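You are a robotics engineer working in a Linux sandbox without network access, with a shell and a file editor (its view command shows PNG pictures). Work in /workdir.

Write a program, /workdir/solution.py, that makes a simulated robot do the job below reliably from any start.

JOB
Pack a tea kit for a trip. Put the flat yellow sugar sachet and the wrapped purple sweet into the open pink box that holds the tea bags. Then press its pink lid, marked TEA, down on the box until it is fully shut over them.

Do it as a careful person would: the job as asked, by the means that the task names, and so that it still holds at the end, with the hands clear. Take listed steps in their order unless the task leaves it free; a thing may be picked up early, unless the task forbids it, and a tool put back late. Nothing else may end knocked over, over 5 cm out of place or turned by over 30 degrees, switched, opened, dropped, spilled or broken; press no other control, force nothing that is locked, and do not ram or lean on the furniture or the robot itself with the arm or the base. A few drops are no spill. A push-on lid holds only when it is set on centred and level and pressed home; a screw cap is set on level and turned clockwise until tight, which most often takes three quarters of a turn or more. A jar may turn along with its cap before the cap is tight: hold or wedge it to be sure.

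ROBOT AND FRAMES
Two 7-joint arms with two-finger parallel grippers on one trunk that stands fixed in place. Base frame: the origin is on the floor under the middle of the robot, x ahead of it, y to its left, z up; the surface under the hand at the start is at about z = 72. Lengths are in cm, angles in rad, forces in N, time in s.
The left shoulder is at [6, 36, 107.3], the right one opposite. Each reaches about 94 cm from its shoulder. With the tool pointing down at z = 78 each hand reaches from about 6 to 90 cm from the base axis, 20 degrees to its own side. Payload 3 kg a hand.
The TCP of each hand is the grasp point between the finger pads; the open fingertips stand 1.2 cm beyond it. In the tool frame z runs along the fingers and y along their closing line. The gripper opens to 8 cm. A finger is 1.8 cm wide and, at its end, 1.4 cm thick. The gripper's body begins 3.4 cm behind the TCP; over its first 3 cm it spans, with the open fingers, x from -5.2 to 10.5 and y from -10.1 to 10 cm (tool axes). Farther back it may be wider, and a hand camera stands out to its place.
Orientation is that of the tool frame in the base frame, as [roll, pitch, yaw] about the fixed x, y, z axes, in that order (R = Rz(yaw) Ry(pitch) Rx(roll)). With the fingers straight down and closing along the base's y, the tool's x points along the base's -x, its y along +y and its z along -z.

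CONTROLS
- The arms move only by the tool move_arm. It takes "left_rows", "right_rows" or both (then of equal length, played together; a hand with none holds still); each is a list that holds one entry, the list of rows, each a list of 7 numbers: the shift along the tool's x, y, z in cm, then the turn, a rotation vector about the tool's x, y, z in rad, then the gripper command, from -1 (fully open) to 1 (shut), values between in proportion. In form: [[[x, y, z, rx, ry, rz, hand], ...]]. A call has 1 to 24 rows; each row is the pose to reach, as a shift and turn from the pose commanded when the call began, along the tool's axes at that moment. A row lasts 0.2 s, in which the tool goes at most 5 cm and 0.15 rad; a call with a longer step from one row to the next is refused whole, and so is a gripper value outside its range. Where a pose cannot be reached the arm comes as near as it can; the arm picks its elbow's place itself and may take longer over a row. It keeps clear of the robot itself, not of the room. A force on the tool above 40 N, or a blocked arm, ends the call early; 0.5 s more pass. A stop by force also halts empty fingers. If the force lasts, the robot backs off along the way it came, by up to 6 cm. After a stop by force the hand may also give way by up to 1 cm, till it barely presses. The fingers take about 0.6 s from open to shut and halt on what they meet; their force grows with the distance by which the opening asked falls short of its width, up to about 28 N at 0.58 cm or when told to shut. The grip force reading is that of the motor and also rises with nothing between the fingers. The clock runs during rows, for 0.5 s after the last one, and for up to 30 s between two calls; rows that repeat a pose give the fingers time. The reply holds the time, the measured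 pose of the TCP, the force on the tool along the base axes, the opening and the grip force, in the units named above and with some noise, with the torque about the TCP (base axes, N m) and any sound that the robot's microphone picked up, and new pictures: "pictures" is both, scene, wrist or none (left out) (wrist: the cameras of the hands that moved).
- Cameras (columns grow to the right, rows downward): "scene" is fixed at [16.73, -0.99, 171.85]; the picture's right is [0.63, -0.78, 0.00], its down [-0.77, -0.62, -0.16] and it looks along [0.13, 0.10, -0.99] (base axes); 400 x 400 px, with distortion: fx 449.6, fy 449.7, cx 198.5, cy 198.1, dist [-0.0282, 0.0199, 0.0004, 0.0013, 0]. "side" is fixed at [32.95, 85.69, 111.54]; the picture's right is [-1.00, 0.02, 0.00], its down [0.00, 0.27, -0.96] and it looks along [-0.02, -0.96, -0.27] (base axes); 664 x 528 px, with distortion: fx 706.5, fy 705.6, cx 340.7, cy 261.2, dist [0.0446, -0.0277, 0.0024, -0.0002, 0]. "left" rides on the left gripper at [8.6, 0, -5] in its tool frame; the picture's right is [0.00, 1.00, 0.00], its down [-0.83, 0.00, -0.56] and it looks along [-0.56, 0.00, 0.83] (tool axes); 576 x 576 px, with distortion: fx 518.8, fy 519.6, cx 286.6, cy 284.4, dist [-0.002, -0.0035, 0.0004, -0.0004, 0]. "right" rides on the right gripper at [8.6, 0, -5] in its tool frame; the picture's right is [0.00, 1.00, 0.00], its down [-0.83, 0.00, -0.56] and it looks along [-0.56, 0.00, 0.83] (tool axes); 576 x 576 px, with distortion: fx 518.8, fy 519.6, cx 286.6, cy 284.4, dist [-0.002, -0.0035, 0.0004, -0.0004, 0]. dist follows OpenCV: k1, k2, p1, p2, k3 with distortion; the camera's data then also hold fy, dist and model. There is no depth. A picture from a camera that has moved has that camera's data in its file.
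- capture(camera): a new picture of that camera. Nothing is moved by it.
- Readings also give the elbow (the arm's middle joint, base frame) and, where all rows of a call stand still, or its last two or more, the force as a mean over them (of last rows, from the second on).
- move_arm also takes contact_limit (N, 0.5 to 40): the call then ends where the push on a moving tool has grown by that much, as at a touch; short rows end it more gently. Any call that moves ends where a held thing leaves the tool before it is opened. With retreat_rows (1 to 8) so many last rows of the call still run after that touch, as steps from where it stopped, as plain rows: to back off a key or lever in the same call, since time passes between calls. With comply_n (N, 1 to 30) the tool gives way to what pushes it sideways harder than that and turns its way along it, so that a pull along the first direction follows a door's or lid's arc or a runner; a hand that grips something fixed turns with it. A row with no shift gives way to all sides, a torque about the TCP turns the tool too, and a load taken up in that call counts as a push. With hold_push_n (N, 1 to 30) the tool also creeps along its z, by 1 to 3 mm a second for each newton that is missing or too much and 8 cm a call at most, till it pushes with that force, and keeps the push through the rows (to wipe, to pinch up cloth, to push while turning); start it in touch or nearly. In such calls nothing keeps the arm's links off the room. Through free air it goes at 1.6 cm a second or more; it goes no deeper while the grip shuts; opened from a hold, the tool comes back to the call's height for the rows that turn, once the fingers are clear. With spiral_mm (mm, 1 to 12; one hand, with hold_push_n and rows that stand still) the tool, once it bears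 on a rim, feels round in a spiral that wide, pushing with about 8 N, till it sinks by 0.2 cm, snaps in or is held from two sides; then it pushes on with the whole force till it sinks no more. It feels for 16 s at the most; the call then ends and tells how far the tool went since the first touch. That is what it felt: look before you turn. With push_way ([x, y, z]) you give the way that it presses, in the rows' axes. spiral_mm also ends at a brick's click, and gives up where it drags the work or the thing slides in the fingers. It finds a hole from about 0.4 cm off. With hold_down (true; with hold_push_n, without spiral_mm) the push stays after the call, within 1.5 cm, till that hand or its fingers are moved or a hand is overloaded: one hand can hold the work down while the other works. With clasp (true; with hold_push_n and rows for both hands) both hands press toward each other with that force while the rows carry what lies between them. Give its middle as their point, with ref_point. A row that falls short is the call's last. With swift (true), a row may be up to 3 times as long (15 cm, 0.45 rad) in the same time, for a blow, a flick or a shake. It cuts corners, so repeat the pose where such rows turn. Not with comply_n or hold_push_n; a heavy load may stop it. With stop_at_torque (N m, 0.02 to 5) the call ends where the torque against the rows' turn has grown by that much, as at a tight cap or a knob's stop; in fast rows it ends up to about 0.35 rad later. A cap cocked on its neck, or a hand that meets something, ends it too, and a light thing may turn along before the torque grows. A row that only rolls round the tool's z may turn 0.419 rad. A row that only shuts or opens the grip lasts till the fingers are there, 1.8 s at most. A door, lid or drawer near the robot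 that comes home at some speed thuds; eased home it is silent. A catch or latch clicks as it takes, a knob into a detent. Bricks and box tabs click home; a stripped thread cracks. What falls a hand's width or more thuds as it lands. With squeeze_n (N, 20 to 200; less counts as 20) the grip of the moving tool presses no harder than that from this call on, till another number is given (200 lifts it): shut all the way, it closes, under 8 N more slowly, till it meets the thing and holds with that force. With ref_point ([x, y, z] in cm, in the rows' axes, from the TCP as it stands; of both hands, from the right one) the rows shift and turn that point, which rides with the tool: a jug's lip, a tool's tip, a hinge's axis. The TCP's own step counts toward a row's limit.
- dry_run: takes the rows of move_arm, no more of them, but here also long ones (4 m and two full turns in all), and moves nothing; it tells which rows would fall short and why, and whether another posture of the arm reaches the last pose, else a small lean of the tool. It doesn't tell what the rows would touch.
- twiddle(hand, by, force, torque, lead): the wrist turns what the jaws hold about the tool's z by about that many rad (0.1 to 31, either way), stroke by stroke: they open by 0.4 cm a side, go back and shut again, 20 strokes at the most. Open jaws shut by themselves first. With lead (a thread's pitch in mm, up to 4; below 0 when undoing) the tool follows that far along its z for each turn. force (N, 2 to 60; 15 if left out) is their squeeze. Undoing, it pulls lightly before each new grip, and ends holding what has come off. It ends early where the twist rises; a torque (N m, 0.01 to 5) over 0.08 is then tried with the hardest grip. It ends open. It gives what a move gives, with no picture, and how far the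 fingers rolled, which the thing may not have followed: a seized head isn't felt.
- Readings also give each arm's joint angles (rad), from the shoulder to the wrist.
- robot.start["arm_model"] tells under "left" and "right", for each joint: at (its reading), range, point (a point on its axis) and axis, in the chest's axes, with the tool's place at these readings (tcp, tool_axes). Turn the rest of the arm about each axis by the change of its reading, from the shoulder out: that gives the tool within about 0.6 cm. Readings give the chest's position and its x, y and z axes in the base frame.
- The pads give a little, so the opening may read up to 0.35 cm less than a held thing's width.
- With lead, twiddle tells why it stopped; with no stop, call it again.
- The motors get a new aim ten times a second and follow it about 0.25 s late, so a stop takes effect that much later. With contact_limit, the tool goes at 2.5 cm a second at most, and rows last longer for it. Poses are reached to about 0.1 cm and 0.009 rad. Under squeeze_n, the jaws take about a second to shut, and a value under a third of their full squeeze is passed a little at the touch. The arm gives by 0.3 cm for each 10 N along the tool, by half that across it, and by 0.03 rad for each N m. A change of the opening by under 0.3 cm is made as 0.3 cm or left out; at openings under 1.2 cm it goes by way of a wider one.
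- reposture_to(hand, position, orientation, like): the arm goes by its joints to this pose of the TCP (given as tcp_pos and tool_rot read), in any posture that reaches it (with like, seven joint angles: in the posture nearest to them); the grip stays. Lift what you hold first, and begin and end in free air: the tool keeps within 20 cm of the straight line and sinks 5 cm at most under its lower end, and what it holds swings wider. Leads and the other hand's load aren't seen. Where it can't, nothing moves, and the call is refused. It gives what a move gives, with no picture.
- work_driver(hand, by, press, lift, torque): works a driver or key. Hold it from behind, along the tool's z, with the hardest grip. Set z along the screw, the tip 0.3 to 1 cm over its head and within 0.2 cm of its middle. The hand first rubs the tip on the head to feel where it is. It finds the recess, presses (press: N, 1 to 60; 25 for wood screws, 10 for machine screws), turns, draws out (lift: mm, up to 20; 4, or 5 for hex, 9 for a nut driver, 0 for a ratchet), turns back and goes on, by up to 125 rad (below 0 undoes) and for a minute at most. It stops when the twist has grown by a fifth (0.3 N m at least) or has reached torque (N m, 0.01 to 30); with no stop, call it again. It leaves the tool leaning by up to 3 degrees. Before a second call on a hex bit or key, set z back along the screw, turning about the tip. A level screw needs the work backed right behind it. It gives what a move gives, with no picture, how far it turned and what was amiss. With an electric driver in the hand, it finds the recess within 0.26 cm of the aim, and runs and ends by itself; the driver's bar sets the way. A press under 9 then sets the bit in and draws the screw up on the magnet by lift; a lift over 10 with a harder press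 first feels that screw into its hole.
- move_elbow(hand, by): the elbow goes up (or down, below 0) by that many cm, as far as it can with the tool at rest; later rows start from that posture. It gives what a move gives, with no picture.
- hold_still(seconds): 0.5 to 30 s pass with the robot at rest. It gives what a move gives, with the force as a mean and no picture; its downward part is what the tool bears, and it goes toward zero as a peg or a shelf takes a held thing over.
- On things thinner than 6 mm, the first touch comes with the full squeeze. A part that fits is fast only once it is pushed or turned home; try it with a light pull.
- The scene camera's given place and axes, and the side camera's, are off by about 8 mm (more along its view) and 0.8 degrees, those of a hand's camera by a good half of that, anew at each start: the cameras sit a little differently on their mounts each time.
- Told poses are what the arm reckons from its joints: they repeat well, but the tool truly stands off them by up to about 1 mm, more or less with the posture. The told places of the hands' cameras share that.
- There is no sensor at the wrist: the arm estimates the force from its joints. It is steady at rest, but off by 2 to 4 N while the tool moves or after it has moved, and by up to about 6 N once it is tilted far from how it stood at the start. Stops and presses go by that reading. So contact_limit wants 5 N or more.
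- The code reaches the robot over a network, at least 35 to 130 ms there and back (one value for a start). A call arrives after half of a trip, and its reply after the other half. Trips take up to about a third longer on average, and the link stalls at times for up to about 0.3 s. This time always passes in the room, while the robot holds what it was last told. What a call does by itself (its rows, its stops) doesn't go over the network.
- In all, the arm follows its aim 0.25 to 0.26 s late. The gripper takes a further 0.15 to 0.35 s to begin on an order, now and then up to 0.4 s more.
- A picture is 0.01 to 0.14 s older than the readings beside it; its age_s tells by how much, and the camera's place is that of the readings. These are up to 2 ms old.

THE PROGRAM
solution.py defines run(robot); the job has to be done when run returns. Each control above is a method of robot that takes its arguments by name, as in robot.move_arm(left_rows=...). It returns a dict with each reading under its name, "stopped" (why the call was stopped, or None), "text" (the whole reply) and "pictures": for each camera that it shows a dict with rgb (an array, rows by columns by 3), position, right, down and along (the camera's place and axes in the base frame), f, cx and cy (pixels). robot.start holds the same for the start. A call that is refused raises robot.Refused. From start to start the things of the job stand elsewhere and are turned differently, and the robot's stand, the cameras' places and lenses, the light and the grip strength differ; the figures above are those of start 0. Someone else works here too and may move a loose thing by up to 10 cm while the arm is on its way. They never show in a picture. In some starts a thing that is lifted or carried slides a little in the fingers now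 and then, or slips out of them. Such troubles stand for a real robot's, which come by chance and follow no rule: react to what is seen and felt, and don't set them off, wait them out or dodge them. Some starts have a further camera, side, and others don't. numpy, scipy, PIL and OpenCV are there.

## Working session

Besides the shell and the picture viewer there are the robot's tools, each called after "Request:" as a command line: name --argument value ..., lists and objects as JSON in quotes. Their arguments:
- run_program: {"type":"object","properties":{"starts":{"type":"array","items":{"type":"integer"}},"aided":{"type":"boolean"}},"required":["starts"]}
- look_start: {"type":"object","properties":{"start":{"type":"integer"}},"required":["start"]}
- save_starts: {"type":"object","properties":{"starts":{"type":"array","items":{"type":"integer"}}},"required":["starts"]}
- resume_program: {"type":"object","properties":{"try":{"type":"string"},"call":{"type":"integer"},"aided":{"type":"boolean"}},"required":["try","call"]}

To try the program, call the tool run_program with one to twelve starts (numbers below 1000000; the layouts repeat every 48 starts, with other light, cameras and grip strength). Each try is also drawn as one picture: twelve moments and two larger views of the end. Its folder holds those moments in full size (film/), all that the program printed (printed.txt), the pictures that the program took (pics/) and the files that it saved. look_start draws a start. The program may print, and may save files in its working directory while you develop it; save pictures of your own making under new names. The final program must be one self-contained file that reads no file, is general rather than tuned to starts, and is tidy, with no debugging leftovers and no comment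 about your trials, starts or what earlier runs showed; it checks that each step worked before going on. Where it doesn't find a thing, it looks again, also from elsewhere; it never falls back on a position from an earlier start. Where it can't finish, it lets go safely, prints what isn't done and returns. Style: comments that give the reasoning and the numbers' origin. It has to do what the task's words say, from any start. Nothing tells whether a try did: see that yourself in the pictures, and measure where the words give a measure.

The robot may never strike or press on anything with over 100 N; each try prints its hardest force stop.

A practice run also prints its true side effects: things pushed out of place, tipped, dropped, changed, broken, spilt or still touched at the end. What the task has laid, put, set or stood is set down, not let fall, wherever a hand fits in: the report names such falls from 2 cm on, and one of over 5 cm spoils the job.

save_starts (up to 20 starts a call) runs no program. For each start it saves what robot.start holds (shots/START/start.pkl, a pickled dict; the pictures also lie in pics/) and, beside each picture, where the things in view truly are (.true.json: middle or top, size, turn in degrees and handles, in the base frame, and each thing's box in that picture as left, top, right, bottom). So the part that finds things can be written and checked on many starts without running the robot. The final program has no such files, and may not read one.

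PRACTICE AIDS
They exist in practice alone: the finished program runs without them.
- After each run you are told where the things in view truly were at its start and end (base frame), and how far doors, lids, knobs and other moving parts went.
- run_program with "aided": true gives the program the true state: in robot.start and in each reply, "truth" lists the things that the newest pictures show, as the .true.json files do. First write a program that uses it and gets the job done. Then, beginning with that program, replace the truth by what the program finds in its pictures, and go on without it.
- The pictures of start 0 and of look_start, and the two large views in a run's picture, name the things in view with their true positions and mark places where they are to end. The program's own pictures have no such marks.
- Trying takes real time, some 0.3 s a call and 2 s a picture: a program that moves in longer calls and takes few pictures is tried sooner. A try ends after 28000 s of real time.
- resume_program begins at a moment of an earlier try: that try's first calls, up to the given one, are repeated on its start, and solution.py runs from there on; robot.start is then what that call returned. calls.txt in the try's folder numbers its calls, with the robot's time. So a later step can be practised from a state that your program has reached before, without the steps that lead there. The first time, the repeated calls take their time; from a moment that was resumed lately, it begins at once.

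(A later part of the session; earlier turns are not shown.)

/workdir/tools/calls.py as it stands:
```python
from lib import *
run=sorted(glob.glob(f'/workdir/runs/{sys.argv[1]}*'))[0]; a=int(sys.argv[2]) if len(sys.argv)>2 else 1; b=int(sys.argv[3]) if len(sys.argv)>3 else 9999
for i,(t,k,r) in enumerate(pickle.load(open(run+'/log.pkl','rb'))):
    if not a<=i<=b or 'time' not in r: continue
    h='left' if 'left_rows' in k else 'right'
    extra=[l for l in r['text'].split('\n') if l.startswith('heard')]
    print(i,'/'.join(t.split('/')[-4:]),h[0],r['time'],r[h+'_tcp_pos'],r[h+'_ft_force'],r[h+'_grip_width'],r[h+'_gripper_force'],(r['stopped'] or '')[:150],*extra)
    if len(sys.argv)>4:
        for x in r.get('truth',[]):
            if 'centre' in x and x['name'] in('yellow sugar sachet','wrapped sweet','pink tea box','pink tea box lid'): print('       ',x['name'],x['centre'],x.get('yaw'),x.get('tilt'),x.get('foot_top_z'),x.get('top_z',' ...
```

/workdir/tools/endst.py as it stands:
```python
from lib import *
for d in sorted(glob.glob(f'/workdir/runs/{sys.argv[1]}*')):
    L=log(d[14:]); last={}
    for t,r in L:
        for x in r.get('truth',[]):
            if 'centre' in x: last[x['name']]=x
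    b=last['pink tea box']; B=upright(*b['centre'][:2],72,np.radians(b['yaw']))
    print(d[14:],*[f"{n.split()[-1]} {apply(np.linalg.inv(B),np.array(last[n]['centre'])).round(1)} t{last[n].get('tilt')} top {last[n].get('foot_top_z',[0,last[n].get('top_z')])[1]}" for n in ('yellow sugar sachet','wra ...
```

Request:
run_program --starts '[144,145,146,148,150,152,153,154,156,158,159,160]' --aided true

```text
start 144: the program ran to its end; ended at 269 s after 150 calls; force stops 0; side effects: none; picture: runs/030_start144/film.png
truly, at the start (base frame, cm): yellow sugar sachet middle [40.0, -10.0, 72.3]; pink tea box top [26.7, 1.6, 72.3], turned -101.0 degrees; wrapped sweet middle [53.4, -12.4, 72.5], turned -89.0 degrees; pink tea box middle [26.7, 1.6, 74.3], turned -101.0 degrees; lid middle [70.0, -31.0, 93.0], turned -90.0 degrees; pink sugar box lid middle [61.5, -5.0, 76.5], turned 28.0 degrees; sponge middle [57.0, -28.0, 73.6]; pink sugar box middle [61.5, -5.0, 74.3], turned 28.0 degrees; water bottle middle [70.0, -31.0, 82.6], turned -90.0 degrees; gold-banded cup middle [54.2, 27.8, 75.5], turned 165.0 degrees; pink tea box lid middle [39.0, 29.0, 72.5], turned -90.0 degrees; gold-banded cup middle [56.6, 17.6, 75.5], turned 175.0 degrees; teaspoon middle [59.0, -41.0, 72.7], turned -1.0 degrees; tea bag middle [26.7, 1.6, 74.4]; teaspoon middle [60.0, -46.0, 72.7], turned 3.0 degrees; kettle base contact middle [81.5, -8.0, 74.6], slid to -0.0 (shut 0.0, open 0.4)
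truly, at the end (base frame, cm): yellow sugar sachet middle [26.6, 1.4, 75.1]; pink tea box top [26.7, 1.4, 72.3], turned -101.0 degrees; wrapped sweet middle [25.3, -0.2, 75.3], turned -45.0 degrees; pink tea box middle [26.7, 1.4, 74.3], turned -101.0 degrees; teaspoon middle [60.0, -46.0, 72.7], turned 3.0 degrees; teaspoon middle [59.0, -41.0, 72.7], turned -1.0 degrees; lid middle [70.0, -31.0, 93.0], turned -90.0 degrees; gold-banded cup middle [54.2, 27.8, 75.5], turned 165.0 degrees
truly, parts that move: kettle base contact slides from 0 (shut) to 4 (open) mm: -0 at the start, -0 to -0 on the way, -0 at the end
Done: the sachet and the sweet are in the tea box and its lid is shut.

start 145: the program ran to its end; ended at 287 s after 152 calls; force stops 0; side effects: none; picture: runs/030_start145/film.png
truly, at the start (base frame, cm): yellow sugar sachet middle [35.0, -10.0, 72.3]; pink tea box top [33.6, 14.6, 72.3], turned -49.0 degrees; wrapped sweet middle [26.5, -18.7, 72.5], turned 171.0 degrees; pink tea box middle [33.6, 14.6, 74.3], turned -49.0 degrees; pink sugar box lid middle [56.5, -5.0, 76.5], turned 28.0 degrees; pink sugar box middle [56.5, -5.0, 74.3], turned 28.0 degrees; gold-banded cup middle [49.2, 27.9, 75.5], turned 165.0 degrees; water bottle middle [65.0, -31.0, 82.6], turned -90.0 degrees; gold-banded cup middle [51.6, 17.6, 75.5], turned 175.0 degrees; kettle base contact middle [76.5, -8.0, 74.6], slid to -0.0 (shut 0.0, open 0.4); sponge middle [52.0, -28.0, 73.6]; pink tea box lid middle [34.0, 29.0, 72.5], turned -90.0 degrees; black kettle base middle [76.5, -8.0, 73.2], turned -90.0 degrees; tea bag middle [33.6, 14.6, 74.4]; black napkin holder middle [67.5, 11.5, 75.7], turned -140.0 degrees; small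 paper scrap middle [65.4, 42.7, 72.1], its own corners [[64.9, 43.8, 72.1], [64.9, 41.6, 72.1], [65.9, 41.6, 72.1], [65.9, 43.8, 72.0]], 100% lying open
truly, at the end (base frame, cm): yellow sugar sachet middle [33.4, 14.4, 75.1]; pink tea box top [33.4, 14.5, 72.3], turned -49.0 degrees; wrapped sweet middle [33.6, 12.5, 75.4], turned -168.0 degrees; pink tea box middle [33.4, 14.5, 74.3], turned -49.0 degrees; teaspoon middle [55.0, -46.0, 72.7], turned 3.0 degrees; teaspoon middle [54.0, -41.0, 72.7], turned -1.0 degrees; gold-banded cup middle [49.2, 27.9, 75.5], turned 165.0 degrees; water bottle middle [65.0, -31.0, 82.6], turned -90.0 degrees; sponge middle [52.0, -28.0, 73.6]; clear zip bag middle [63.1, 85.5, 72.9]; paper napkin middle [62.7, 85.4, 72.5], its own corners [[58.2, 90.7, 72.4], [59.9, 79.0, 72.5], [67.2, 80.0, 72.5], [65.6, 91.7, 72.5]], 100% lying open
truly, parts that move: kettle base contact slides from 0 (shut) to 4 (open) mm: -0 at the start, -0 to -0 on the way, -0 at the end
Done: the sachet and the sweet are in the tea box and its lid is shut.

start 146: the program ran to its end; ended at 239 s after 138 calls; force stops 0; side effects: none; picture: runs/030_start146/film.png
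truly, at the start (base frame, cm): yellow sugar sachet middle [40.0, -10.0, 72.3]; pink tea box top [41.4, 9.0, 72.3], turned -66.0 degrees; wrapped sweet middle [35.4, -21.9, 72.5], turned -34.0 degrees; pink tea box middle [41.4, 9.0, 74.3], turned -66.0 degrees; lid middle [70.0, -31.0, 93.0], turned -90.0 degrees; water bottle middle [70.0, -31.0, 82.6], turned -90.0 degrees; sponge middle [57.0, -28.0, 73.6]; pink sugar box lid middle [61.5, -5.0, 76.5], turned 28.0 degrees; pink sugar box middle [61.5, -5.0, 74.3], turned 28.0 degrees; gold-banded cup middle [54.2, 27.8, 75.5], turned 165.0 degrees; teaspoon middle [59.0, -41.0, 72.7], turned -1.0 degrees; kettle base contact middle [81.5, -8.0, 74.6], slid to -0.0 (shut 0.0, open 0.4); black kettle base cord middle [82.4, -29.6, 72.9]; gold-banded cup middle [56.6, 17.6, 75.5], turned 175.0 degrees; black kettle base plug middle [87.3, -38.0, 80.5], turned -90.0 degrees; black kettle base middle [81.5, -8.0, 73.2], turned -90.0 degrees
truly, at the end (base frame, cm): yellow sugar sachet middle [41.4, 8.9, 75.1]; pink tea box top [41.3, 9.0, 72.3], turned -66.0 degrees; wrapped sweet middle [41.1, 6.8, 75.3], turned 4.0 degrees; pink tea box middle [41.3, 9.0, 74.3], turned -66.0 degrees; teaspoon middle [60.0, -46.0, 72.7], turned 3.0 degrees; teaspoon middle [59.0, -41.0, 72.7], turned -1.0 degrees; lid middle [70.0, -31.0, 93.0], turned -90.0 degrees; gold-banded cup middle [54.2, 27.8, 75.5], turned 165.0 degrees
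truly, parts that move: kettle base contact slides from 0 (shut) to 4 (open) mm: -0 at the start, -0 to -0 on the way, -0 at the end; socket switch turns from 0 (shut) to 14 (open) degrees: 0 at the start, 0 to 0 on the way, 0 at the end
Done: the sachet and the sweet are in the tea box and its lid is shut.

start 148: the program ran to its end; ended at 246 s after 137 calls; force stops 0; side effects: none; picture: runs/030_start148/film.png
truly, at the start (base frame, cm): yellow sugar sachet middle [45.0, -15.0, 72.3]; pink tea box top [49.5, 3.5, 72.3], turned 8.0 degrees; wrapped sweet middle [34.0, 0.6, 72.5], turned -119.0 degrees; pink tea box middle [49.5, 3.5, 74.3], turned 8.0 degrees; gold-banded cup middle [59.2, 22.8, 75.5], turned 165.0 degrees; pink sugar box lid middle [66.5, -10.0, 76.5], turned 28.0 degrees; gold-banded cup middle [61.6, 12.6, 75.5], turned 175.0 degrees; pink tea box lid middle [44.0, 24.0, 72.5], turned -90.0 degrees; pink sugar box middle [66.5, -10.0, 74.3], turned 28.0 degrees; sponge middle [62.0, -33.0, 73.6]; water bottle middle [75.0, -36.0, 82.6], turned -90.0 degrees; tea bag middle [49.5, 3.5, 74.4]; tea bag middle [49.5, 3.5, 73.6]; small paper scrap middle [75.4, 37.7, 72.1], its own corners [[74.9, 38.8, 72.1], [74.9, 36.6, 72.1], [75.9, 36.6, 72.1], [75.9, 38.8, 72.0]], 100% lying open; black napkin holder middle [77.5, 6.5, 75.7], turned -140.0 degrees; kettle base contact middle [86.5, -13.0, 74.6], slid to -0.0 (shut 0.0, open 0.4)
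truly, at the end (base frame, cm): yellow sugar sachet middle [49.4, 3.8, 75.1]; wrapped sweet middle [47.7, 4.6, 75.4], turned -114.0 degrees; pink tea box middle [49.5, 3.8, 74.3], turned 8.0 degrees; teaspoon middle [65.0, -51.0, 72.7], turned 3.0 degrees; teaspoon middle [64.0, -46.0, 72.7], turned -1.0 degrees; lid middle [75.0, -36.0, 93.0], turned -90.0 degrees; sponge middle [62.0, -33.0, 73.6]
truly, parts that move: kettle base contact slides from 0 (shut) to 4 (open) mm: -0 at the start, -0 to -0 on the way, -0 at the end
Done: the sachet and the sweet are in the tea box and its lid is shut.

start 150: the program ran to its end; ended at 262 s after 144 calls; force stops 0; side effects: none; picture: runs/030_start150/film.png
truly, at the start (base frame, cm): yellow sugar sachet middle [40.0, -10.0, 72.3]; pink tea box top [27.6, 16.5, 72.3], turned -110.0 degrees; wrapped sweet middle [25.8, -10.2, 72.5], turned 31.0 degrees; pink tea box middle [27.6, 16.5, 74.3], turned -110.0 degrees; pink tea box lid middle [39.0, 29.0, 72.5], turned -90.0 degrees; gold-banded cup middle [54.2, 27.9, 75.5], turned 165.0 degrees; gold-banded cup middle [56.6, 17.6, 75.5], turned 175.0 degrees; tea bag middle [27.6, 16.5, 74.4]; tea bag middle [27.6, 16.5, 73.6]; pink sugar box lid middle [61.5, -5.0, 76.5], turned 28.0 degrees; pink sugar box middle [61.5, -5.0, 74.3], turned 28.0 degrees; small paper scrap middle [70.4, 42.7, 72.1], its own corners [[69.9, 43.8, 72.1], [69.9, 41.6, 72.1], [70.9, 41.6, 72.1], [70.9, 43.8, 72.0]], 100% lying open; sponge middle [57.0, -28.0, 73.6]
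truly, at the end (base frame, cm): yellow sugar sachet middle [27.6, 16.4, 75.1]; pink tea box top [27.6, 16.5, 72.3], turned -110.0 degrees; wrapped sweet middle [26.0, 15.3, 75.3], turned 130.0 degrees; pink tea box middle [27.6, 16.5, 74.3], turned -110.0 degrees; teaspoon middle [60.0, -46.0, 72.7], turned 3.0 degrees; teaspoon middle [59.0, -41.0, 72.7], turned -1.0 degrees; gold-banded cup middle [54.2, 27.9, 75.5], turned 165.0 degrees
Done: the sachet and the sweet are in the tea box and its lid is shut.

start 152: the program ran to its end; ended at 791 s after 426 calls; force stops 0; side effects: none; picture: runs/030_start152/film.png
truly, at the start (base frame, cm): yellow sugar sachet middle [40.0, -20.0, 72.3]; pink tea box top [28.2, 19.8, 72.3], turned 142.0 degrees; wrapped sweet middle [53.3, -18.6, 72.5], turned 99.0 degrees; pink tea box middle [28.2, 19.8, 74.3], turned 142.0 degrees; pink sugar box lid middle [61.5, -15.0, 76.5], turned 28.0 degrees; pink sugar box middle [61.5, -15.0, 74.3], turned 28.0 degrees; water bottle middle [70.0, -41.0, 82.6], turned -90.0 degrees; kettle base contact middle [81.5, -18.0, 74.6], slid to -0.0 (shut 0.0, open 0.4); gold-banded cup middle [54.2, 17.9, 75.5], turned 165.0 degrees; small paper scrap middle [70.4, 32.7, 72.1], its own corners [[69.9, 33.8, 72.1], [69.9, 31.6, 72.1], [70.9, 31.6, 72.1], [70.9, 33.8, 72.0]], 100% lying open; black napkin holder middle [72.5, 1.5, 75.7], turned -140.0 degrees; black kettle base middle [81.5, -18.0, 73.2], turned -90.0 degrees; gold-banded cup middle [56.6, 7.6, 75.5], turned 175.0 degrees; sponge middle [57.0, -38.0, 73.6]; pink tea box lid middle [39.0, 19.0, 72.5], turned -90.0 degrees
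truly, at the end (base frame, cm): yellow sugar sachet middle [27.2, 19.1, 75.2]; pink tea box top [27.4, 19.2, 72.3], turned 141.0 degrees; wrapped sweet middle [25.9, 17.7, 74.9], turned -39.0 degrees; pink tea box middle [27.4, 19.2, 74.3], turned 141.0 degrees; lid middle [70.0, -41.0, 93.0], turned -90.0 degrees; teaspoon middle [60.0, -56.0, 72.7], turned 3.0 degrees; teaspoon middle [59.0, -51.0, 72.7], turned -1.0 degrees; sponge middle [57.0, -38.0, 73.6]; water bottle middle [70.0, -41.0, 82.6], turned -90.0 degrees; clear zip bag middle [68.1, 75.5, 72.9]; paper napkin middle [67.7, 75.4, 72.5], its own corners [[63.2, 80.7, 72.4], [64.9, 69.0, 72.5], [72.2, 70.0, 72.5], [70.6, 81.7, 72.5]], 100% lying open
truly, parts that move: kettle base contact slides from 0 (shut) to 4 (open) mm: -0 at the start, -0 to -0 on the way, -0 at the end
S: the sachet is not in the fingers.
S: the sachet is not in the fingers.
S: the sachet is not in the fingers.
S: the sachet is not in the fingers.
S: the sachet is not in the fingers.
S: the sachet is not in the fingers.
S: the sweet does not lie inside the box.
S: the sweet is not in the fingers.
S: the lid has to be laid down and taken anew.
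Done: the sachet and the sweet are in the tea box and its lid is shut.

start 153: the program ran to its end; ended at 243 s after 140 calls; force stops 0; side effects: none; picture: runs/030_start153/film.png
truly, at the start (base frame, cm): yellow sugar sachet middle [45.0, -10.0, 72.3]; pink tea box top [37.2, 3.6, 72.3], turned 175.0 degrees; wrapped sweet middle [40.7, 20.5, 72.5], turned -79.0 degrees; pink tea box middle [37.2, 3.6, 74.3], turned 175.0 degrees; pink tea box lid middle [44.0, 29.0, 72.5], turned -90.0 degrees; gold-banded cup middle [59.2, 27.8, 75.5], turned 165.0 degrees; pink sugar box lid middle [66.5, -5.0, 76.5], turned 28.0 degrees; pink sugar box middle [66.5, -5.0, 74.3], turned 28.0 degrees; tea bag middle [37.2, 3.6, 74.4]; sponge middle [62.0, -28.0, 73.6]; tea bag middle [37.2, 3.6, 73.6]; gold-banded cup middle [61.6, 17.6, 75.5], turned 175.0 degrees; tea bag middle [37.2, 3.6, 72.8]; water bottle middle [75.0, -31.0, 82.6], turned -90.0 degrees; small paper scrap middle [75.4, 42.7, 72.1], its own corners [[74.9, 43.8, 72.1], [74.9, 41.6, 72.1], [75.9, 41.6, 72.1], [75.9, 43.8, 72.0]], 100% lying open; teaspoon middle [64.0, -41.0, 72.7], turned -1.0 degrees
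truly, at the end (base frame, cm): yellow sugar sachet middle [37.2, 3.3, 75.1]; pink tea box top [37.2, 3.4, 72.3], turned 175.0 degrees; wrapped sweet middle [38.9, 2.1, 75.4], turned -130.0 degrees; pink tea box middle [37.2, 3.4, 74.3], turned 175.0 degrees; teaspoon middle [65.0, -46.0, 72.7], turned 3.0 degrees; teaspoon middle [64.0, -41.0, 72.7], turned -1.0 degrees
truly, parts that move: kettle base contact slides from 0 (shut) to 4 (open) mm: -0 at the start, -0 to -0 on the way, -0 at the end
Done: the sachet and the sweet are in the tea box and its lid is shut.

start 154: the program ran to its end; ended at 256 s after 144 calls; force stops 0; side effects: none; picture: runs/030_start154/film.png
truly, at the start (base frame, cm): yellow sugar sachet middle [40.0, -10.0, 72.3]; pink tea box top [27.3, 21.0, 72.3], turned -162.0 degrees; wrapped sweet middle [53.2, 9.8, 72.5], turned 24.0 degrees; pink tea box middle [27.3, 21.0, 74.3], turned -162.0 degrees; pink sugar box lid middle [61.5, -5.0, 76.5], turned 28.0 degrees; pink sugar box middle [61.5, -5.0, 74.3], turned 28.0 degrees; black napkin holder middle [72.5, 11.5, 75.7], turned -140.0 degrees; gold-banded cup middle [56.6, 17.6, 75.5], turned 175.0 degrees; kettle base contact middle [81.5, -8.0, 74.6], slid to -0.0 (shut 0.0, open 0.4); lid middle [70.0, -31.0, 93.0], turned -90.0 degrees; black kettle base middle [81.5, -8.0, 73.2], turned -90.0 degrees; gold-banded cup middle [54.2, 27.9, 75.5], turned 165.0 degrees; pink tea box lid middle [39.0, 29.0, 72.5], turned -90.0 degrees; water bottle middle [70.0, -31.0, 82.6], turned -90.0 degrees; sponge middle [57.0, -28.0, 73.6]; small paper scrap middle [70.4, 42.7, 72.1], its own corners [[69.9, 43.8, 72.1], [69.9, 41.6, 72.1], [70.9,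 41.6, 72.1], [70.9, 43.8, 72.0]], 100% lying open
truly, at the end (base frame, cm): yellow sugar sachet middle [27.2, 21.0, 75.1]; pink tea box top [27.3, 21.0, 72.3], turned -162.0 degrees; wrapped sweet middle [25.4, 21.5, 75.4], turned 73.0 degrees; pink tea box middle [27.3, 21.0, 74.3], turned -162.0 degrees; teaspoon middle [60.0, -46.0, 72.7], turned 3.0 degrees; lid middle [70.0, -31.0, 93.0], turned -90.0 degrees; gold-banded cup middle [54.2, 27.9, 75.5], turned 165.0 degrees
truly, parts that move: kettle base contact slides from 0 (shut) to 4 (open) mm: -0 at the start, -0 to -0 on the way, -0 at the end
Done: the sachet and the sweet are in the tea box and its lid is shut.

start 156: the program ran to its end; ended at 260 s after 142 calls; force stops 0; side effects: none; picture: runs/030_start156/film.png
truly, at the start (base frame, cm): yellow sugar sachet middle [40.0, -15.0, 72.3]; pink tea box top [47.8, -5.7, 72.3], turned 155.0 degrees; wrapped sweet middle [31.9, -24.8, 72.5], turned -29.0 degrees; pink tea box middle [47.8, -5.7, 74.3], turned 155.0 degrees; lid middle [70.0, -36.0, 93.0], turned -90.0 degrees; water bottle middle [70.0, -36.0, 82.6], turned -90.0 degrees; sponge middle [57.0, -33.0, 73.6]; teaspoon middle [59.0, -46.0, 72.7], turned -1.0 degrees; gold-banded cup middle [56.6, 12.6, 75.5], turned 175.0 degrees; gold-banded cup middle [54.2, 22.8, 75.5], turned 165.0 degrees; teaspoon middle [60.0, -51.0, 72.7], turned 3.0 degrees; black napkin holder middle [72.5, 6.5, 75.7], turned -140.0 degrees; pink sugar box lid middle [61.5, -10.0, 76.5], turned 28.0 degrees; black kettle base plug middle [87.3, -43.0, 80.5], turned -90.0 degrees; tea bag middle [47.8, -5.7, 74.4]; pink tea box lid middle [39.0, 24.0, 72.5], turned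 -90.0 degrees
truly, at the end (base frame, cm): yellow sugar sachet middle [47.8, -5.7, 75.0]; pink tea box top [47.8, -5.7, 72.3], turned 155.0 degrees; wrapped sweet middle [49.2, -7.6, 75.2], turned -138.0 degrees; pink tea box middle [47.8, -5.7, 74.3], turned 155.0 degrees; teaspoon middle [60.0, -51.0, 72.7], turned 3.0 degrees; teaspoon middle [59.0, -46.0, 72.7], turned -1.0 degrees; lid middle [70.0, -36.0, 93.0], turned -90.0 degrees; sponge middle [57.0, -33.0, 73.6]; water bottle middle [70.0, -36.0, 82.6], turned -90.0 degrees
truly, parts that move: socket switch turns from 0 (shut) to 14 (open) degrees: 0 at the start, 0 to 0 on the way, 0 at the end; kettle base contact slides from 0 (shut) to 4 (open) mm: -0 at the start, -0 to -0 on the way, -0 at the end
Done: the sachet and the sweet are in the tea box and its lid is shut.

start 158: the program ran to its end; ended at 232 s after 132 calls; force stops 0; side effects: none; picture: runs/030_start158/film.png
truly, at the start (base frame, cm): yellow sugar sachet middle [40.0, -10.0, 72.3]; pink tea box top [27.9, 12.9, 72.3], turned -109.0 degrees; wrapped sweet middle [34.5, 2.7, 72.5], turned 61.0 degrees; pink tea box middle [27.9, 12.9, 74.3], turned -109.0 degrees; pink sugar box lid middle [61.5, -5.0, 76.5], turned 28.0 degrees; pink sugar box middle [61.5, -5.0, 74.3], turned 28.0 degrees; gold-banded cup middle [54.2, 27.8, 75.5], turned 165.0 degrees; sponge middle [57.0, -28.0, 73.6]; water bottle middle [70.0, -31.0, 82.6], turned -90.0 degrees; pink tea box lid middle [39.0, 29.0, 72.5], turned -90.0 degrees; gold-banded cup middle [56.6, 17.6, 75.5], turned 175.0 degrees; small paper scrap middle [70.4, 42.7, 72.1], its own corners [[69.9, 43.8, 72.1], [69.9, 41.6, 72.1], [70.9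, 41.6, 72.1], [70.9, 43.8, 72.0]], 100% lying open; kettle base contact middle [81.5, -8.0, 74.6], slid to -0.0 (shut 0.0, open 0.4); black napkin holder middle [72.5, 11.5, 75.7], turned -140.0 degrees; black kettle base middle [81.5, -8.0, 73.2], turned -90.0 degrees; tea bag middle [27.9, 12.9, 74.4]
truly, at the end (base frame, cm): yellow sugar sachet middle [27.8, 12.8, 75.0]; pink tea box top [27.9, 12.8, 72.3], turned -109.0 degrees; wrapped sweet middle [26.3, 11.7, 75.4], turned 134.0 degrees; pink tea box middle [27.9, 12.8, 74.3], turned -109.0 degrees; teaspoon middle [60.0, -46.0, 72.7], turned 3.0 degrees; gold-banded cup middle [54.2, 27.8, 75.5], turned 165.0 degrees
truly, parts that move: kettle base contact slides from 0 (shut) to 4 (open) mm: -0 at the start, -0 to -0 on the way, -0 at the end
Done: the sachet and the sweet are in the tea box and its lid is shut.

start 159: the program ran to its end; ended at 292 s after 163 calls; force stops 0; side effects: none; picture: runs/030_start159/film.png
truly, at the start (base frame, cm): yellow sugar sachet middle [55.0, -15.0, 72.3]; pink tea box top [43.1, 24.6, 72.3], turned -42.0 degrees; wrapped sweet middle [47.1, -23.1, 72.5], turned -52.0 degrees; pink tea box middle [43.1, 24.6, 74.3], turned -42.0 degrees; pink tea box lid middle [54.0, 24.0, 72.5], turned -90.0 degrees; tea bag middle [43.1, 24.6, 74.4]; tea bag middle [43.1, 24.6, 73.6]; gold-banded cup middle [69.2, 22.8, 75.5], turned 165.0 degrees; pink sugar box lid middle [76.5, -10.0, 76.5], turned 28.0 degrees; gold-banded cup middle [71.6, 12.6, 75.5], turned 175.0 degrees; pink sugar box middle [76.5, -10.0, 74.3], turned 28.0 degrees; small paper scrap middle [85.4, 37.7, 72.1], its own corners [[84.9, 38.8, 72.1], [84.9,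 36.6, 72.1], [85.9, 36.6, 72.1], [85.9, 38.8, 72.0]], 100% lying open; sponge middle [72.0, -33.0, 73.6]
truly, at the end (base frame, cm): yellow sugar sachet middle [43.2, 24.7, 75.1]; pink tea box top [43.2, 24.7, 72.3], turned -42.0 degrees; wrapped sweet middle [43.8, 22.6, 75.2], turned 25.0 degrees; pink tea box middle [43.2, 24.7, 74.3], turned -42.0 degrees; pink tea box lid middle [43.2, 24.7, 76.5], turned -42.0 degrees; tea bag middle [43.1, 24.7, 74.3]
truly, parts that move: kettle base contact slides from 0 (shut) to 4 (open) mm: -0 at the start, -0 to -0 on the way, -0 at the end
S: the lid has to be laid down and taken anew.
Done: the sachet and the sweet are in the tea box and its lid is shut.

start 160: the program ran to its end; ended at 822 s after 445 calls; force stops 0; side effects: none; picture: runs/030_start160/film.png
truly, at the start (base frame, cm): yellow sugar sachet middle [55.0, -15.0, 72.3]; pink tea box top [43.0, 12.5, 72.3], turned -24.0 degrees; wrapped sweet middle [56.3, 10.3, 72.5], turned -152.0 degrees; pink tea box middle [43.0, 12.5, 74.3], turned -24.0 degrees; tea bag middle [43.0, 12.5, 74.4]; tea bag middle [43.0, 12.5, 73.6]; tea bag middle [43.0, 12.5, 72.8]; pink tea box lid middle [54.0, 24.0, 72.5], turned -90.0 degrees; pink sugar box lid middle [76.5, -10.0, 76.5], turned 28.0 degrees; gold-banded cup middle [69.2, 22.9, 75.5], turned 165.0 degrees; pink sugar box middle [76.5, -10.0, 74.3], turned 28.0 degrees; gold-banded cup middle [71.6, 12.6, 75.5], turned 175.0 degrees
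truly, at the end (base frame, cm): yellow sugar sachet middle [43.0, 12.3, 75.2]; pink tea box top [42.9, 12.2, 72.3], turned -25.0 degrees; wrapped sweet middle [44.2, 10.5, 75.1], turned -139.0 degrees; pink tea box middle [42.9, 12.2, 74.3], turned -25.0 degrees
truly, parts that move: kettle base contact slides from 0 (shut) to 4 (open) mm: -0 at the start, -0 to -0 on the way, -0 at the end
S: the sachet is not in the fingers.
S: the sachet is not in the fingers.
S: the sachet is not in the fingers.
S: the sachet is not in the fingers.
S: the sachet is not in the fingers.
S: the sachet is not in the fingers.
S: the sachet is not in the fingers.
S: the sachet is not in the fingers.
Done: the sachet and the sweet are in the tea box and its lid is shut.
```

```bash
cd /workdir; head -75 runs/030_start160/dbg.txt | cut -c1-150; cd tools; python endst.py 030
```

```text
  look tea box left [41.71 12.09] (array([42.57, 12.69, 72.  ]), 155.5)
  look sachet left [ 53.69 -15.1 ] (array([ 55.32, -14.86,  72.  ]), 35.2)
  look tea box left [42.57 12.69] (array([42.6 , 12.72, 72.  ]), 155.6)
  calib left [-0.475  0.059 -0.007  0.047  0.279  0.25  -0.003 -0.003  0.007] [0.94 1.   1.   1.  ]
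  mount left [8.33906, -0.20464, 4.96076, 1.87224, -1.88663, -0.58378]
  look sachet left [ 55.32 -14.86] (array([ 54.97, -15.06,  72.  ]), 34.9)
  survey sachet (array([ 55.01, -15.  ,  72.2 ]), 34.8) 0
  grasp [0. 0.] 0.38
  again sachet [-0.083 -0.015 -0.002]
  again sachet [ 0.004 -0.014  0.   ]
  grip 1.26 0.1 [ 54.96 -15.07  73.35]
   held sachet 4.98 [-1.01  0.92] 0.988 0.89
   held sachet 5.45 [-0.87  0.78] 1.153 0.88
  carry 4.8
Setback: the sachet is not in the fingers.
  look tea box left [43.01 12.47] (array([42.97, 12.49, 72.  ]), 155.1)
   inside sachet [0. 0. 0. 0.] [0. 0. 0. 0.]
   inside sweet [0. 0. 0. 0.] [0. 0. 0. 0.]
  look sachet left [43.02 12.36] None
  look sachet left [ 53.7  -15.11] (array([ 54.92, -15.13,  72.  ]), 34.5)
  survey sachet (array([ 54.98, -15.03,  72.2 ]), 34.3) 0
  grasp [0. 0.] 0.38
  again sachet [-0.179 -0.028 -0.001]
  again sachet [-0.046  0.012 -0.001]
  grip 1.26 0.0 [ 54.74 -15.09  73.37]
   held sachet 5.16 [-1.11  0.82] 0.985 0.87
   held sachet 5.6 [-0.9   0.75] 1.15 0.92
  carry 10.3
Setback: the sachet is not in the fingers.
  look tea box left [42.97 12.49] (array([42.99, 12.5 , 72.  ]), 155.1)
   inside sachet [0. 0. 0. 0.] [0. 0. 0. 0.]
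   inside sweet [0. 0. 0. 0.] [0. 0. 0. 0.]
  look sachet left [42.88 12.44] None
  look sachet left [ 53.68 -15.15] (array([ 54.85, -15.17,  72.  ]), 34.1)
  survey sachet (array([ 54.97, -15.05,  72.4 ]), 33.9) 0
  grasp [0. 0.] 0.38
  again sachet [-0.174 -0.015 -0.002]
  again sachet [-0.011  0.018  0.001]
  grip 1.26 0.0 [ 54.84 -15.08  73.33]
   held sachet 5.08 [-0.97  0.96] 0.987 0.88
   held sachet 5.61 [-0.8   0.84] 1.161 0.91
  carry 10.1
Setback: the sachet is not in the fingers.
  look tea box left [42.99 12.5 ] (array([42.99, 12.52, 72.  ]), 155.1)
   inside sachet [0. 0. 0. 0.] [0. 0. 0. 0.]
   inside sweet [0. 0. 0. 0.] [0. 0. 0. 0.]
  look sachet left [42.95 12.36] None
  look sachet left [ 53.7  -15.12] (array([ 54.86, -15.17,  72.  ]), 33.8)
  survey sachet (array([ 54.98, -15.04,  72.4 ]), 33.7) 0
  grasp [0. 0.] 0.38
  again sachet [-0.185 -0.012  0.   ]
  again sachet [ 0.007  0.005 -0.   ]
  grip 1.26 0.0 [ 54.85 -15.05  73.33]
   held sachet 5.03 [-1.01  0.92] 0.987 0.89
   held sachet 5.56 [-0.87  0.76] 1.163 0.91
  carry 10.2
Setback: the sachet is not in the fingers.
  look tea box left [42.99 12.52] (array([42.95, 12.53, 72.  ]), 155.2)
   inside sachet [0. 0. 0. 0.] [0. 0. 0. 0.]
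   inside sweet [0. 0. 0. 0.] [0. 0. 0. 0.]
  look sachet left [42.86 12.41] None
  look sachet left [ 53.68 -15.15] (array([ 54.86, -15.18,  72.  ]), 33.9)
  survey sachet (array([ 54.99, -15.04,  72.4 ]), 33.8) 0
  grasp [0. 0.] 0.38
  again sachet [-0.158 -0.002 -0.   ]
  again sachet [-0.034  0.018 -0.001]
  grip 1.18 0.8 [ 54.82 -15.15  73.35]
   held sachet 5.19 [-0.97  0.94] 0.992 0.84
   held sachet 5.61 [-0.86  0.73] 1.195 0.71
  carry 10.1
Setback: the sachet is not in the fingers.
  look tea box left [42.95 12.53] (array([42.98, 12.49, 72.  ]), 155.2)
   inside sachet [0. 0. 0. 0.] [0. 0. 0. 0.]
   inside sweet [0. 0. 0. 0.] [0. 0. 0. 0.]
  look sachet left [42.86 12.44] None
030_start144 | sachet [ 0.  -0.1  3.1] tNone top 75.6 | sweet [ 1.8 -1.1  3.3] t29 top 76.6 | lid [0.  0.  4.5] t0 top 77.0
030_start145 | sachet [ 0.1 -0.1  3.1] tNone top 75.6 | sweet [ 1.6 -1.2  3.4] t31 top 76.7 | lid [0.  0.  4.5] t0 top 77.0
030_start146 | sachet [0.1 0.1 3.1] tNone top 75.6 | sweet [ 1.9 -1.1  3.3] t29 top 76.7 | lid [0.  0.  4.5] t0 top 77.0
030_start148 | sachet [-0.1  0.   3.1] tNone top 75.6 | sweet [-1.7  1.   3.4] t30 top 76.7 | lid [0.  0.  4.5] t0 top 77.0
030_start150 | sachet [0.1 0.  3.1] tNone top 75.6 | sweet [ 1.7 -1.1  3.3] t29 top 76.7 | lid [0.  0.  4.5] t0 top 77.0
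030_start152 | sachet [0.1 0.2 3.2] tNone top 76.0 | sweet [0.2 2.1 2.9] t62 top 76.8 | lid [0.  0.  4.5] t0 top 77.0
030_start153 | sachet [-0.   0.1  3.1] tNone top 75.6 | sweet [-1.8  1.1  3.4] t31 top 76.6 | lid [0.  0.  4.5] t0 top 77.0
030_start154 | sachet [ 0.1 -0.   3.1] tNone top 75.6 | sweet [ 1.7 -1.1  3.4] t31 top 76.7 | lid [0.  0.  4.5] t0 top 77.0
030_start156 | sachet [-0. -0.  3.] tNone top 75.5 | sweet [-2.1  1.1  3.2] t28 top 76.6 | lid [-0.  -0.   4.5] t0 top 77.0
030_start158 | sachet [ 0.  -0.1  3. ] tNone top 75.5 | sweet [ 1.6 -1.2  3.4] t31 top 76.8 | lid [0.  0.  4.5] t0 top 77.0
030_start159 | sachet [-0.   0.   3.1] tNone top 75.6 | sweet [ 1.9 -1.2  3.2] t29 top 76.6 | lid [-0.   0.   4.5] t0 top 77.0
030_start160 | sachet [0.  0.1 3.2] tNone top 76.1 | sweet [ 1.9 -1.   3.1] t22 top 76.4 | lid [0.  0.  4.5] t0 top 77.0
```

```bash
cd /workdir; grep -v "look \|again\|survey" runs/030_start152/dbg.txt | cut -c1-150 | head -120
```

```text
  calib right [ 0.31  -0.315 -0.005 -0.144 -0.022  0.36  -0.003 -0.007  0.003] [0.8  0.97 1.   1.  ]
  mount right [8.46593, 0.09957, 4.81932, 1.87687, -1.88537, -0.58468]
  grasp [0.   3.14] 0.39
  grip 1.25 0.1 [ 40.07 -19.93  73.39]
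   held sachet 4.95 [-0.84  1.07] 0.995 0.93
   held sachet 5.42 [-0.77  0.9 ] 1.138 0.84
  carry -5.4
Setback: the sachet is not in the fingers.
   inside sachet [0. 0. 0. 0.] [0. 0. 0. 0.]
   inside sweet [0. 0. 0. 0.] [0. 0. 0. 0.]
  grasp [0.   3.14] 0.39
  grip 1.14 0.1 [ 40.11 -19.73  73.42]
   held sachet 5.03 [-0.91  1.02] 0.984 0.91
   held sachet 5.53 [-0.74  0.92] 1.144 0.88
  carry 8.2
Setback: the sachet is not in the fingers.
   inside sachet [0. 0. 0. 0.] [0. 0. 0. 0.]
   inside sweet [0. 0. 0. 0.] [0. 0. 0. 0.]
  grasp [0.   3.14] 0.39
  grip 1.1 0.3 [ 40.18 -19.73  73.41]
   held sachet 5.16 [-0.94  0.97] 0.994 0.88
   held sachet 5.61 [-0.8  0.8] 1.189 0.76
  carry 8.3
Setback: the sachet is not in the fingers.
   inside sachet [0. 0. 0. 0.] [0. 0. 0. 0.]
   inside sweet [0. 0. 0. 0.] [0. 0. 0. 0.]
  grasp [0.   3.14] 0.39
  grip 1.03 0.3 [ 40.87 -19.23  73.39]
   held sachet 5.04 [-0.82  1.1 ] 0.988 0.92
   held sachet 5.41 [-0.71  0.94] 1.146 0.82
  carry 8.1
Setback: the sachet is not in the fingers.
   inside sachet [0. 0. 0. 0.] [0. 0. 0. 0.]
   inside sweet [0. 0. 0. 0.] [0. 0. 0. 0.]
  grasp [0.   3.14] 0.39
  grip 1.06 0.0 [ 41.08 -19.14  73.37]
   held sachet 5.16 [-0.87  1.04] 0.996 0.9
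   held sachet 5.58 [-0.75  0.85] 1.189 0.75
  carry 8.3
Setback: the sachet is not in the fingers.
   inside sachet [0. 0. 0. 0.] [0. 0. 0. 0.]
   inside sweet [0. 0. 0. 0.] [0. 0. 0. 0.]
  grasp [0.   3.14] 0.39
  grip 1.06 0.7 [ 41.86 -18.53  73.36]
   held sachet 5.14 [-0.86  1.05] 0.997 0.89
   held sachet 5.56 [-0.76  0.84] 1.187 0.74
  carry 8.2
Setback: the sachet is not in the fingers.
   inside sachet [0. 0. 0. 0.] [0. 0. 0. 0.]
   inside sweet [0. 0. 0. 0.] [0. 0. 0. 0.]
  grasp [0.   3.14] 0.39
  grip 0.99 0.3 [ 42.56 -17.99  73.4 ]
   held sachet 5.09 [-0.81  1.1 ] 0.993 0.92
   held sachet 5.09 [-0.81  1.1 ] 0.994 0.91
  carry 8.0
   held sachet 5.12 [-0.72  1.11] 1.037 0.87
   box [ 0.083  0.027  0.03  -0.    -0.    -0.001] 0.79
   held sachet 5.14 [-0.73  1.11] 1.035 0.88
   box [-0.007 -0.003  0.014 -0.    -0.    -0.001] 0.79
  down [27.99 19.81 76.26] [-0.9  0.4  0.1]
   held sachet 3.86 [-0.79  1.02] 1.048 0.86
   box [0.014 0.005 0.051 0.    0.    0.   ] 0.94
   inside sachet [11.41 12.72 12.31 12.35] [0. 0. 0. 0.]
   inside sweet [0. 0. 0. 0.] [0. 0. 0. 0.]
  grasp [ 0.  -0.9] 0.17
  grip 1.56 17.7 [ 53.37 -18.61  73.83]
   held sweet 1.53 [-1.22  1.06] 0.832 0.97
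   held sweet 1.53 [-1.23  1.06] 0.828 0.97
   tip [ 1.53 -0.08 -1.23]
  carry -3.4
   held sweet 1.49 [-1.19  1.03] 0.857 0.96
   tip [ 1.53 -0.08 -1.2 ]
   box [ 0.063 -0.019  0.001  0.     0.    -0.002] 0.91
   held sweet 1.55 [-1.2   1.06] 0.841 0.97
   tip [ 1.53 -0.07 -1.22]
   box [-0.004  0.008  0.043 -0.    -0.    -0.001] 0.76
  down [28.62 18.26 77.35] [1.2 1.8 2.3]
   held sweet 1.53 [-1.18  1.07] 0.845 0.95
   tip [ 1.53 -0.06 -1.22]
   box [ 0.006  0.026 -0.016 -0.    -0.    -0.   ] 0.74
   inside sachet [11.6  12.71 12.71 12.15] [0. 0. 0. 0.]
   inside sweet [5.07 3.62 3.19 2.38] [0.12  0.11  0.047 0.065]
Setback: the sweet does not lie inside the box.
  box beside [ 0.04 -0.01  0.01  0.   -0.    0.  ] 1.0
  grasp [0. 0.] 0.37
  grip 0.3 19.9 [27.59 17.52 77.87]
   held sweet 1.45 [-0.46  0.42] 2.146 0.59
Setback: the sweet is not in the fingers.
   inside sachet [10.12 11.7  11.22 11.72] [0. 0. 0. 0.]
   inside sweet [2.45 1.45 3.02 1.93] [0. 0. 0. 0.]
  box beside [ 0.04 -0.01  0.01  0.   -0.   -0.  ] 1.0
  grasp [-2.8   3.14] 0.26
  grip 7.37 18.8 [39.02 16.34 73.46]
   held lid [-2.769 -0.013 -1.406 -0.003 -0.007 -0.002] 0.34 0.93 7.37
   held lid [-2.775 -0.018 -1.405 -0.004 -0.006  0.001] 0.95 0.96 7.37
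Setback: the lid has to be laid down and taken anew.
   held lid [-2.775 -0.019 -1.406 -0.004 -0.006  0.001] 0.95 0.97 7.37
  aside [38.2 10.3] 2.14
  carry 11.0
   held lid [-2.772 -0.01  -1.418 -0.002 -0.009 -0.003] 0.92 0.93 7.37
  grasp [0. 0.] 0.4
  grip 7.37 18.4 [38.25 10.27 73.37]
   held lid [-0.014 -0.017 -1.326 -0.004 -0.005 -0.001] 0.32 0.95 7.37
   held lid [-0.013 -0.016 -1.325 -0.004 -0.004 -0.001] 0.96 0.94 7.37
  carry 12.2
   held lid [-0.015 -0.012 -1.326 -0.005 -0.006 -0.002] 0.66 0.66 7.37
   box [ 0.035  0.002  0.034 -0.     0.     0.001] 0.97
   held lid [-0.011 -0.013 -1.324 -0.005 -0.004 -0.002] 0.57 0.58 7.37
   box [0.003 0.009 0.036 0.    0.    0.001] 1.0
   held lid [-0.01  -0.014 -1.323 -0.004 -0.003 -0.002] 0.59 0.58 7.37
   box [ 0.006  0.011  0.048  0.     0.    -0.   ] 1.0
  aim [-0.055  0.008 -0.014 -0.002 -0.    -0.008]
   held lid [-0.011 -0.014 -1.324 -0.004 -0.004 -0.002] 0.59 0.6 7.37
   box [-0.007 -0.016  0.05   0.     0.    -0.001] 1.0
  seat True [27.5  19.44 76.12] 0.002 [ 0.074 -0.039  0.001]
  press [27.47 19.44 75.95] True
  shut 0.99 [0.04 0.26 0.04 0.   0.   0.  ]
Done: the sachet and the sweet are in the tea box and its lid is shut.
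```

```bash
cd /workdir/tools; python calls.py 030_start160 1 400 | grep -n "pick" | cut -c1-160 | sed -n 1,45p
```

```text
20:21 pick/survey/views_round/fly r 40.2 [40.64, -59.72, 102.01] [-0.8, 0.2, -0.4] 8.0 0.0 
22:23 pick/survey/views_round/fly r 45.8 [40.63, -59.73, 102.01] [0.3, 0.3, 0.2] 8.0 0.1 
24:25 pick/survey/views_round/fly r 49.5 [40.64, -59.72, 102.01] [0.1, -0.1, 0.4] 8.0 0.0 
26:27 fetch/pick/travel/follow l 55.9 [54.84, -15.08, 82.94] [1.8, -0.6, 0.0] 2.79 0.1 
27:28 fetch/pick/travel/follow l 56.8 [54.98, -15.09, 81.98] [3.3, -0.2, 0.8] 2.79 0.0 
29:30 fetch/pick/move/follow l 59.6 [54.99, -15.03, 78.23] [1.9, -0.3, 0.0] 2.79 0.0 
31:32 fetch/pick/move/follow l 62.8 [54.95, -15.08, 75.04] [0.4, 0.2, 0.1] 2.79 0.1 
32:33 fetch/pick/feel/follow l 65.1 [54.96, -15.07, 73.35] [2.1, 0.9, 1.2] 2.79 0.0 
33:34 pick/grip/move/follow l 67.2 [54.96, -15.07, 73.35] [2.0, 0.8, 1.0] 1.26 0.1 
35:36 pick/rise_to/move/follow l 69.0 [54.93, -15.09, 74.36] [2.9, -0.1, -1.4] 1.26 0.1 
57:59 pick/survey/views_round/fly r 113.0 [40.64, -59.73, 101.99] [-0.2, 0.9, -0.2] 8.0 0.0 
59:61 pick/survey/views_round/fly r 118.6 [40.64, -59.73, 101.99] [-0.3, 0.8, -0.2] 8.0 0.1 
61:63 pick/survey/views_round/fly r 122.2 [40.65, -59.73, 101.99] [-0.4, 0.6, -0.2] 8.0 0.0 
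63:65 fetch/pick/travel/follow l 128.7 [54.75, -15.27, 83.03] [2.5, 1.2, -0.4] 2.75 0.0 
64:66 fetch/pick/travel/follow l 129.7 [55.05, -14.92, 81.94] [2.5, -0.6, -0.1] 2.75 0.0 
66:68 fetch/pick/move/follow l 132.5 [54.82, -15.18, 78.23] [2.7, -0.1, -0.5] 2.75 0.1 
68:70 fetch/pick/move/follow l 135.7 [54.78, -15.1, 75.06] [1.0, 0.6, 1.6] 2.75 0.2 
69:71 fetch/pick/feel/follow l 138.1 [54.74, -15.1, 73.37] [2.5, 2.8, 0.8] 2.75 0.1 
70:72 pick/grip/move/follow l 139.4 [54.74, -15.09, 73.37] [2.6, 2.7, 0.9] 1.26 0.0 
72:74 pick/rise_to/move/follow l 141.1 [54.76, -15.09, 74.36] [1.4, -0.5, -1.1] 1.26 0.0 
95:98 pick/survey/views_round/fly r 186.2 [40.65, -59.73, 101.99] [-0.5, 0.9, 0.1] 8.0 0.1 
97:100 pick/survey/views_round/fly r 191.8 [40.65, -59.72, 101.99] [-0.6, 0.2, 0.2] 8.0 0.1 
99:102 pick/survey/views_round/fly r 195.4 [40.65, -59.73, 101.98] [-0.8, -0.2, 1.0] 8.0 0.0 
101:104 fetch/pick/travel/follow l 202.0 [54.72, -15.21, 83.01] [1.5, 0.7, 1.3] 2.75 0.1 
102:105 fetch/pick/travel/follow l 203.0 [55.01, -15.02, 82.0] [1.3, 0.1, 0.7] 2.75 0.1 
104:107 fetch/pick/move/follow l 205.8 [54.78, -15.16, 78.32] [3.2, 0.1, 0.2] 2.75 0.1 
106:109 fetch/pick/move/follow l 208.9 [54.81, -15.11, 74.97] [3.0, 0.7, 1.5] 2.75 0.1 
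107:110 fetch/pick/feel/follow l 211.0 [54.84, -15.09, 73.33] [2.8, 0.8, -0.6] 2.75 0.0 
108:111 pick/grip/move/follow l 212.3 [54.84, -15.08, 73.33] [2.7, 1.0, -0.6] 1.26 0.0 
110:113 pick/rise_to/move/follow l 214.3 [54.83, -15.15, 74.37] [1.8, -0.2, -1.1] 1.26 0.1 
133:137 pick/survey/views_round/fly r 259.7 [40.65, -59.73, 101.99] [-0.5, 1.2, -0.5] 8.0 0.0 
135:139 pick/survey/views_round/fly r 265.3 [40.64, -59.72, 101.99] [-0.7, 0.9, 0.6] 8.0 0.0 
137:141 pick/survey/views_round/fly r 268.9 [40.63, -59.74, 101.99] [-1.8, 0.4, -0.9] 8.0 0.0 
139:143 fetch/pick/travel/follow l 275.4 [54.67, -15.2, 83.01] [3.2, -0.5, 0.3] 2.75 0.0 
140:144 fetch/pick/travel/follow l 276.3 [55.08, -15.05, 82.01] [2.4, 0.4, 1.3] 2.75 0.1 
142:146 fetch/pick/move/follow l 279.1 [54.78, -15.15, 78.25] [2.0, 0.1, 0.0] 2.75 0.0 
144:148 fetch/pick/move/follow l 282.2 [54.84, -15.04, 75.03] [2.1, -1.1, -0.4] 2.75 0.0 
145:149 fetch/pick/feel/follow l 284.5 [54.85, -15.05, 73.42] [1.5, 0.3, 1.2] 2.75 0.1 
146:150 pick/grip/move/follow l 286.1 [54.85, -15.05, 73.33] [2.1, 1.0, 0.8] 1.26 0.0 
148:152 pick/rise_to/move/follow l 287.8 [54.82, -15.09, 74.33] [1.9, 2.1, -2.5] 1.26 0.0 
171:176 pick/survey/views_round/fly r 332.9 [40.64, -59.73, 101.99] [-0.8, 0.2, -0.4] 8.0 0.0 
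173:178 pick/survey/views_round/fly r 338.5 [40.64, -59.72, 101.99] [-0.8, 1.0, 0.1] 8.0 0.1 
175:180 pick/survey/views_round/fly r 342.1 [40.65, -59.72, 101.99] [-0.5, -0.1, 0.3] 8.0 0.1 
177:182 fetch/pick/travel/follow l 348.7 [54.76, -15.19, 82.96] [3.3, -1.2, 2.0] 2.75 0.0 
178:183 fetch/pick/travel/follow l 349.6 [55.04, -15.02, 82.0] [1.6, -1.6, -0.1] 2.75 0.0 
```

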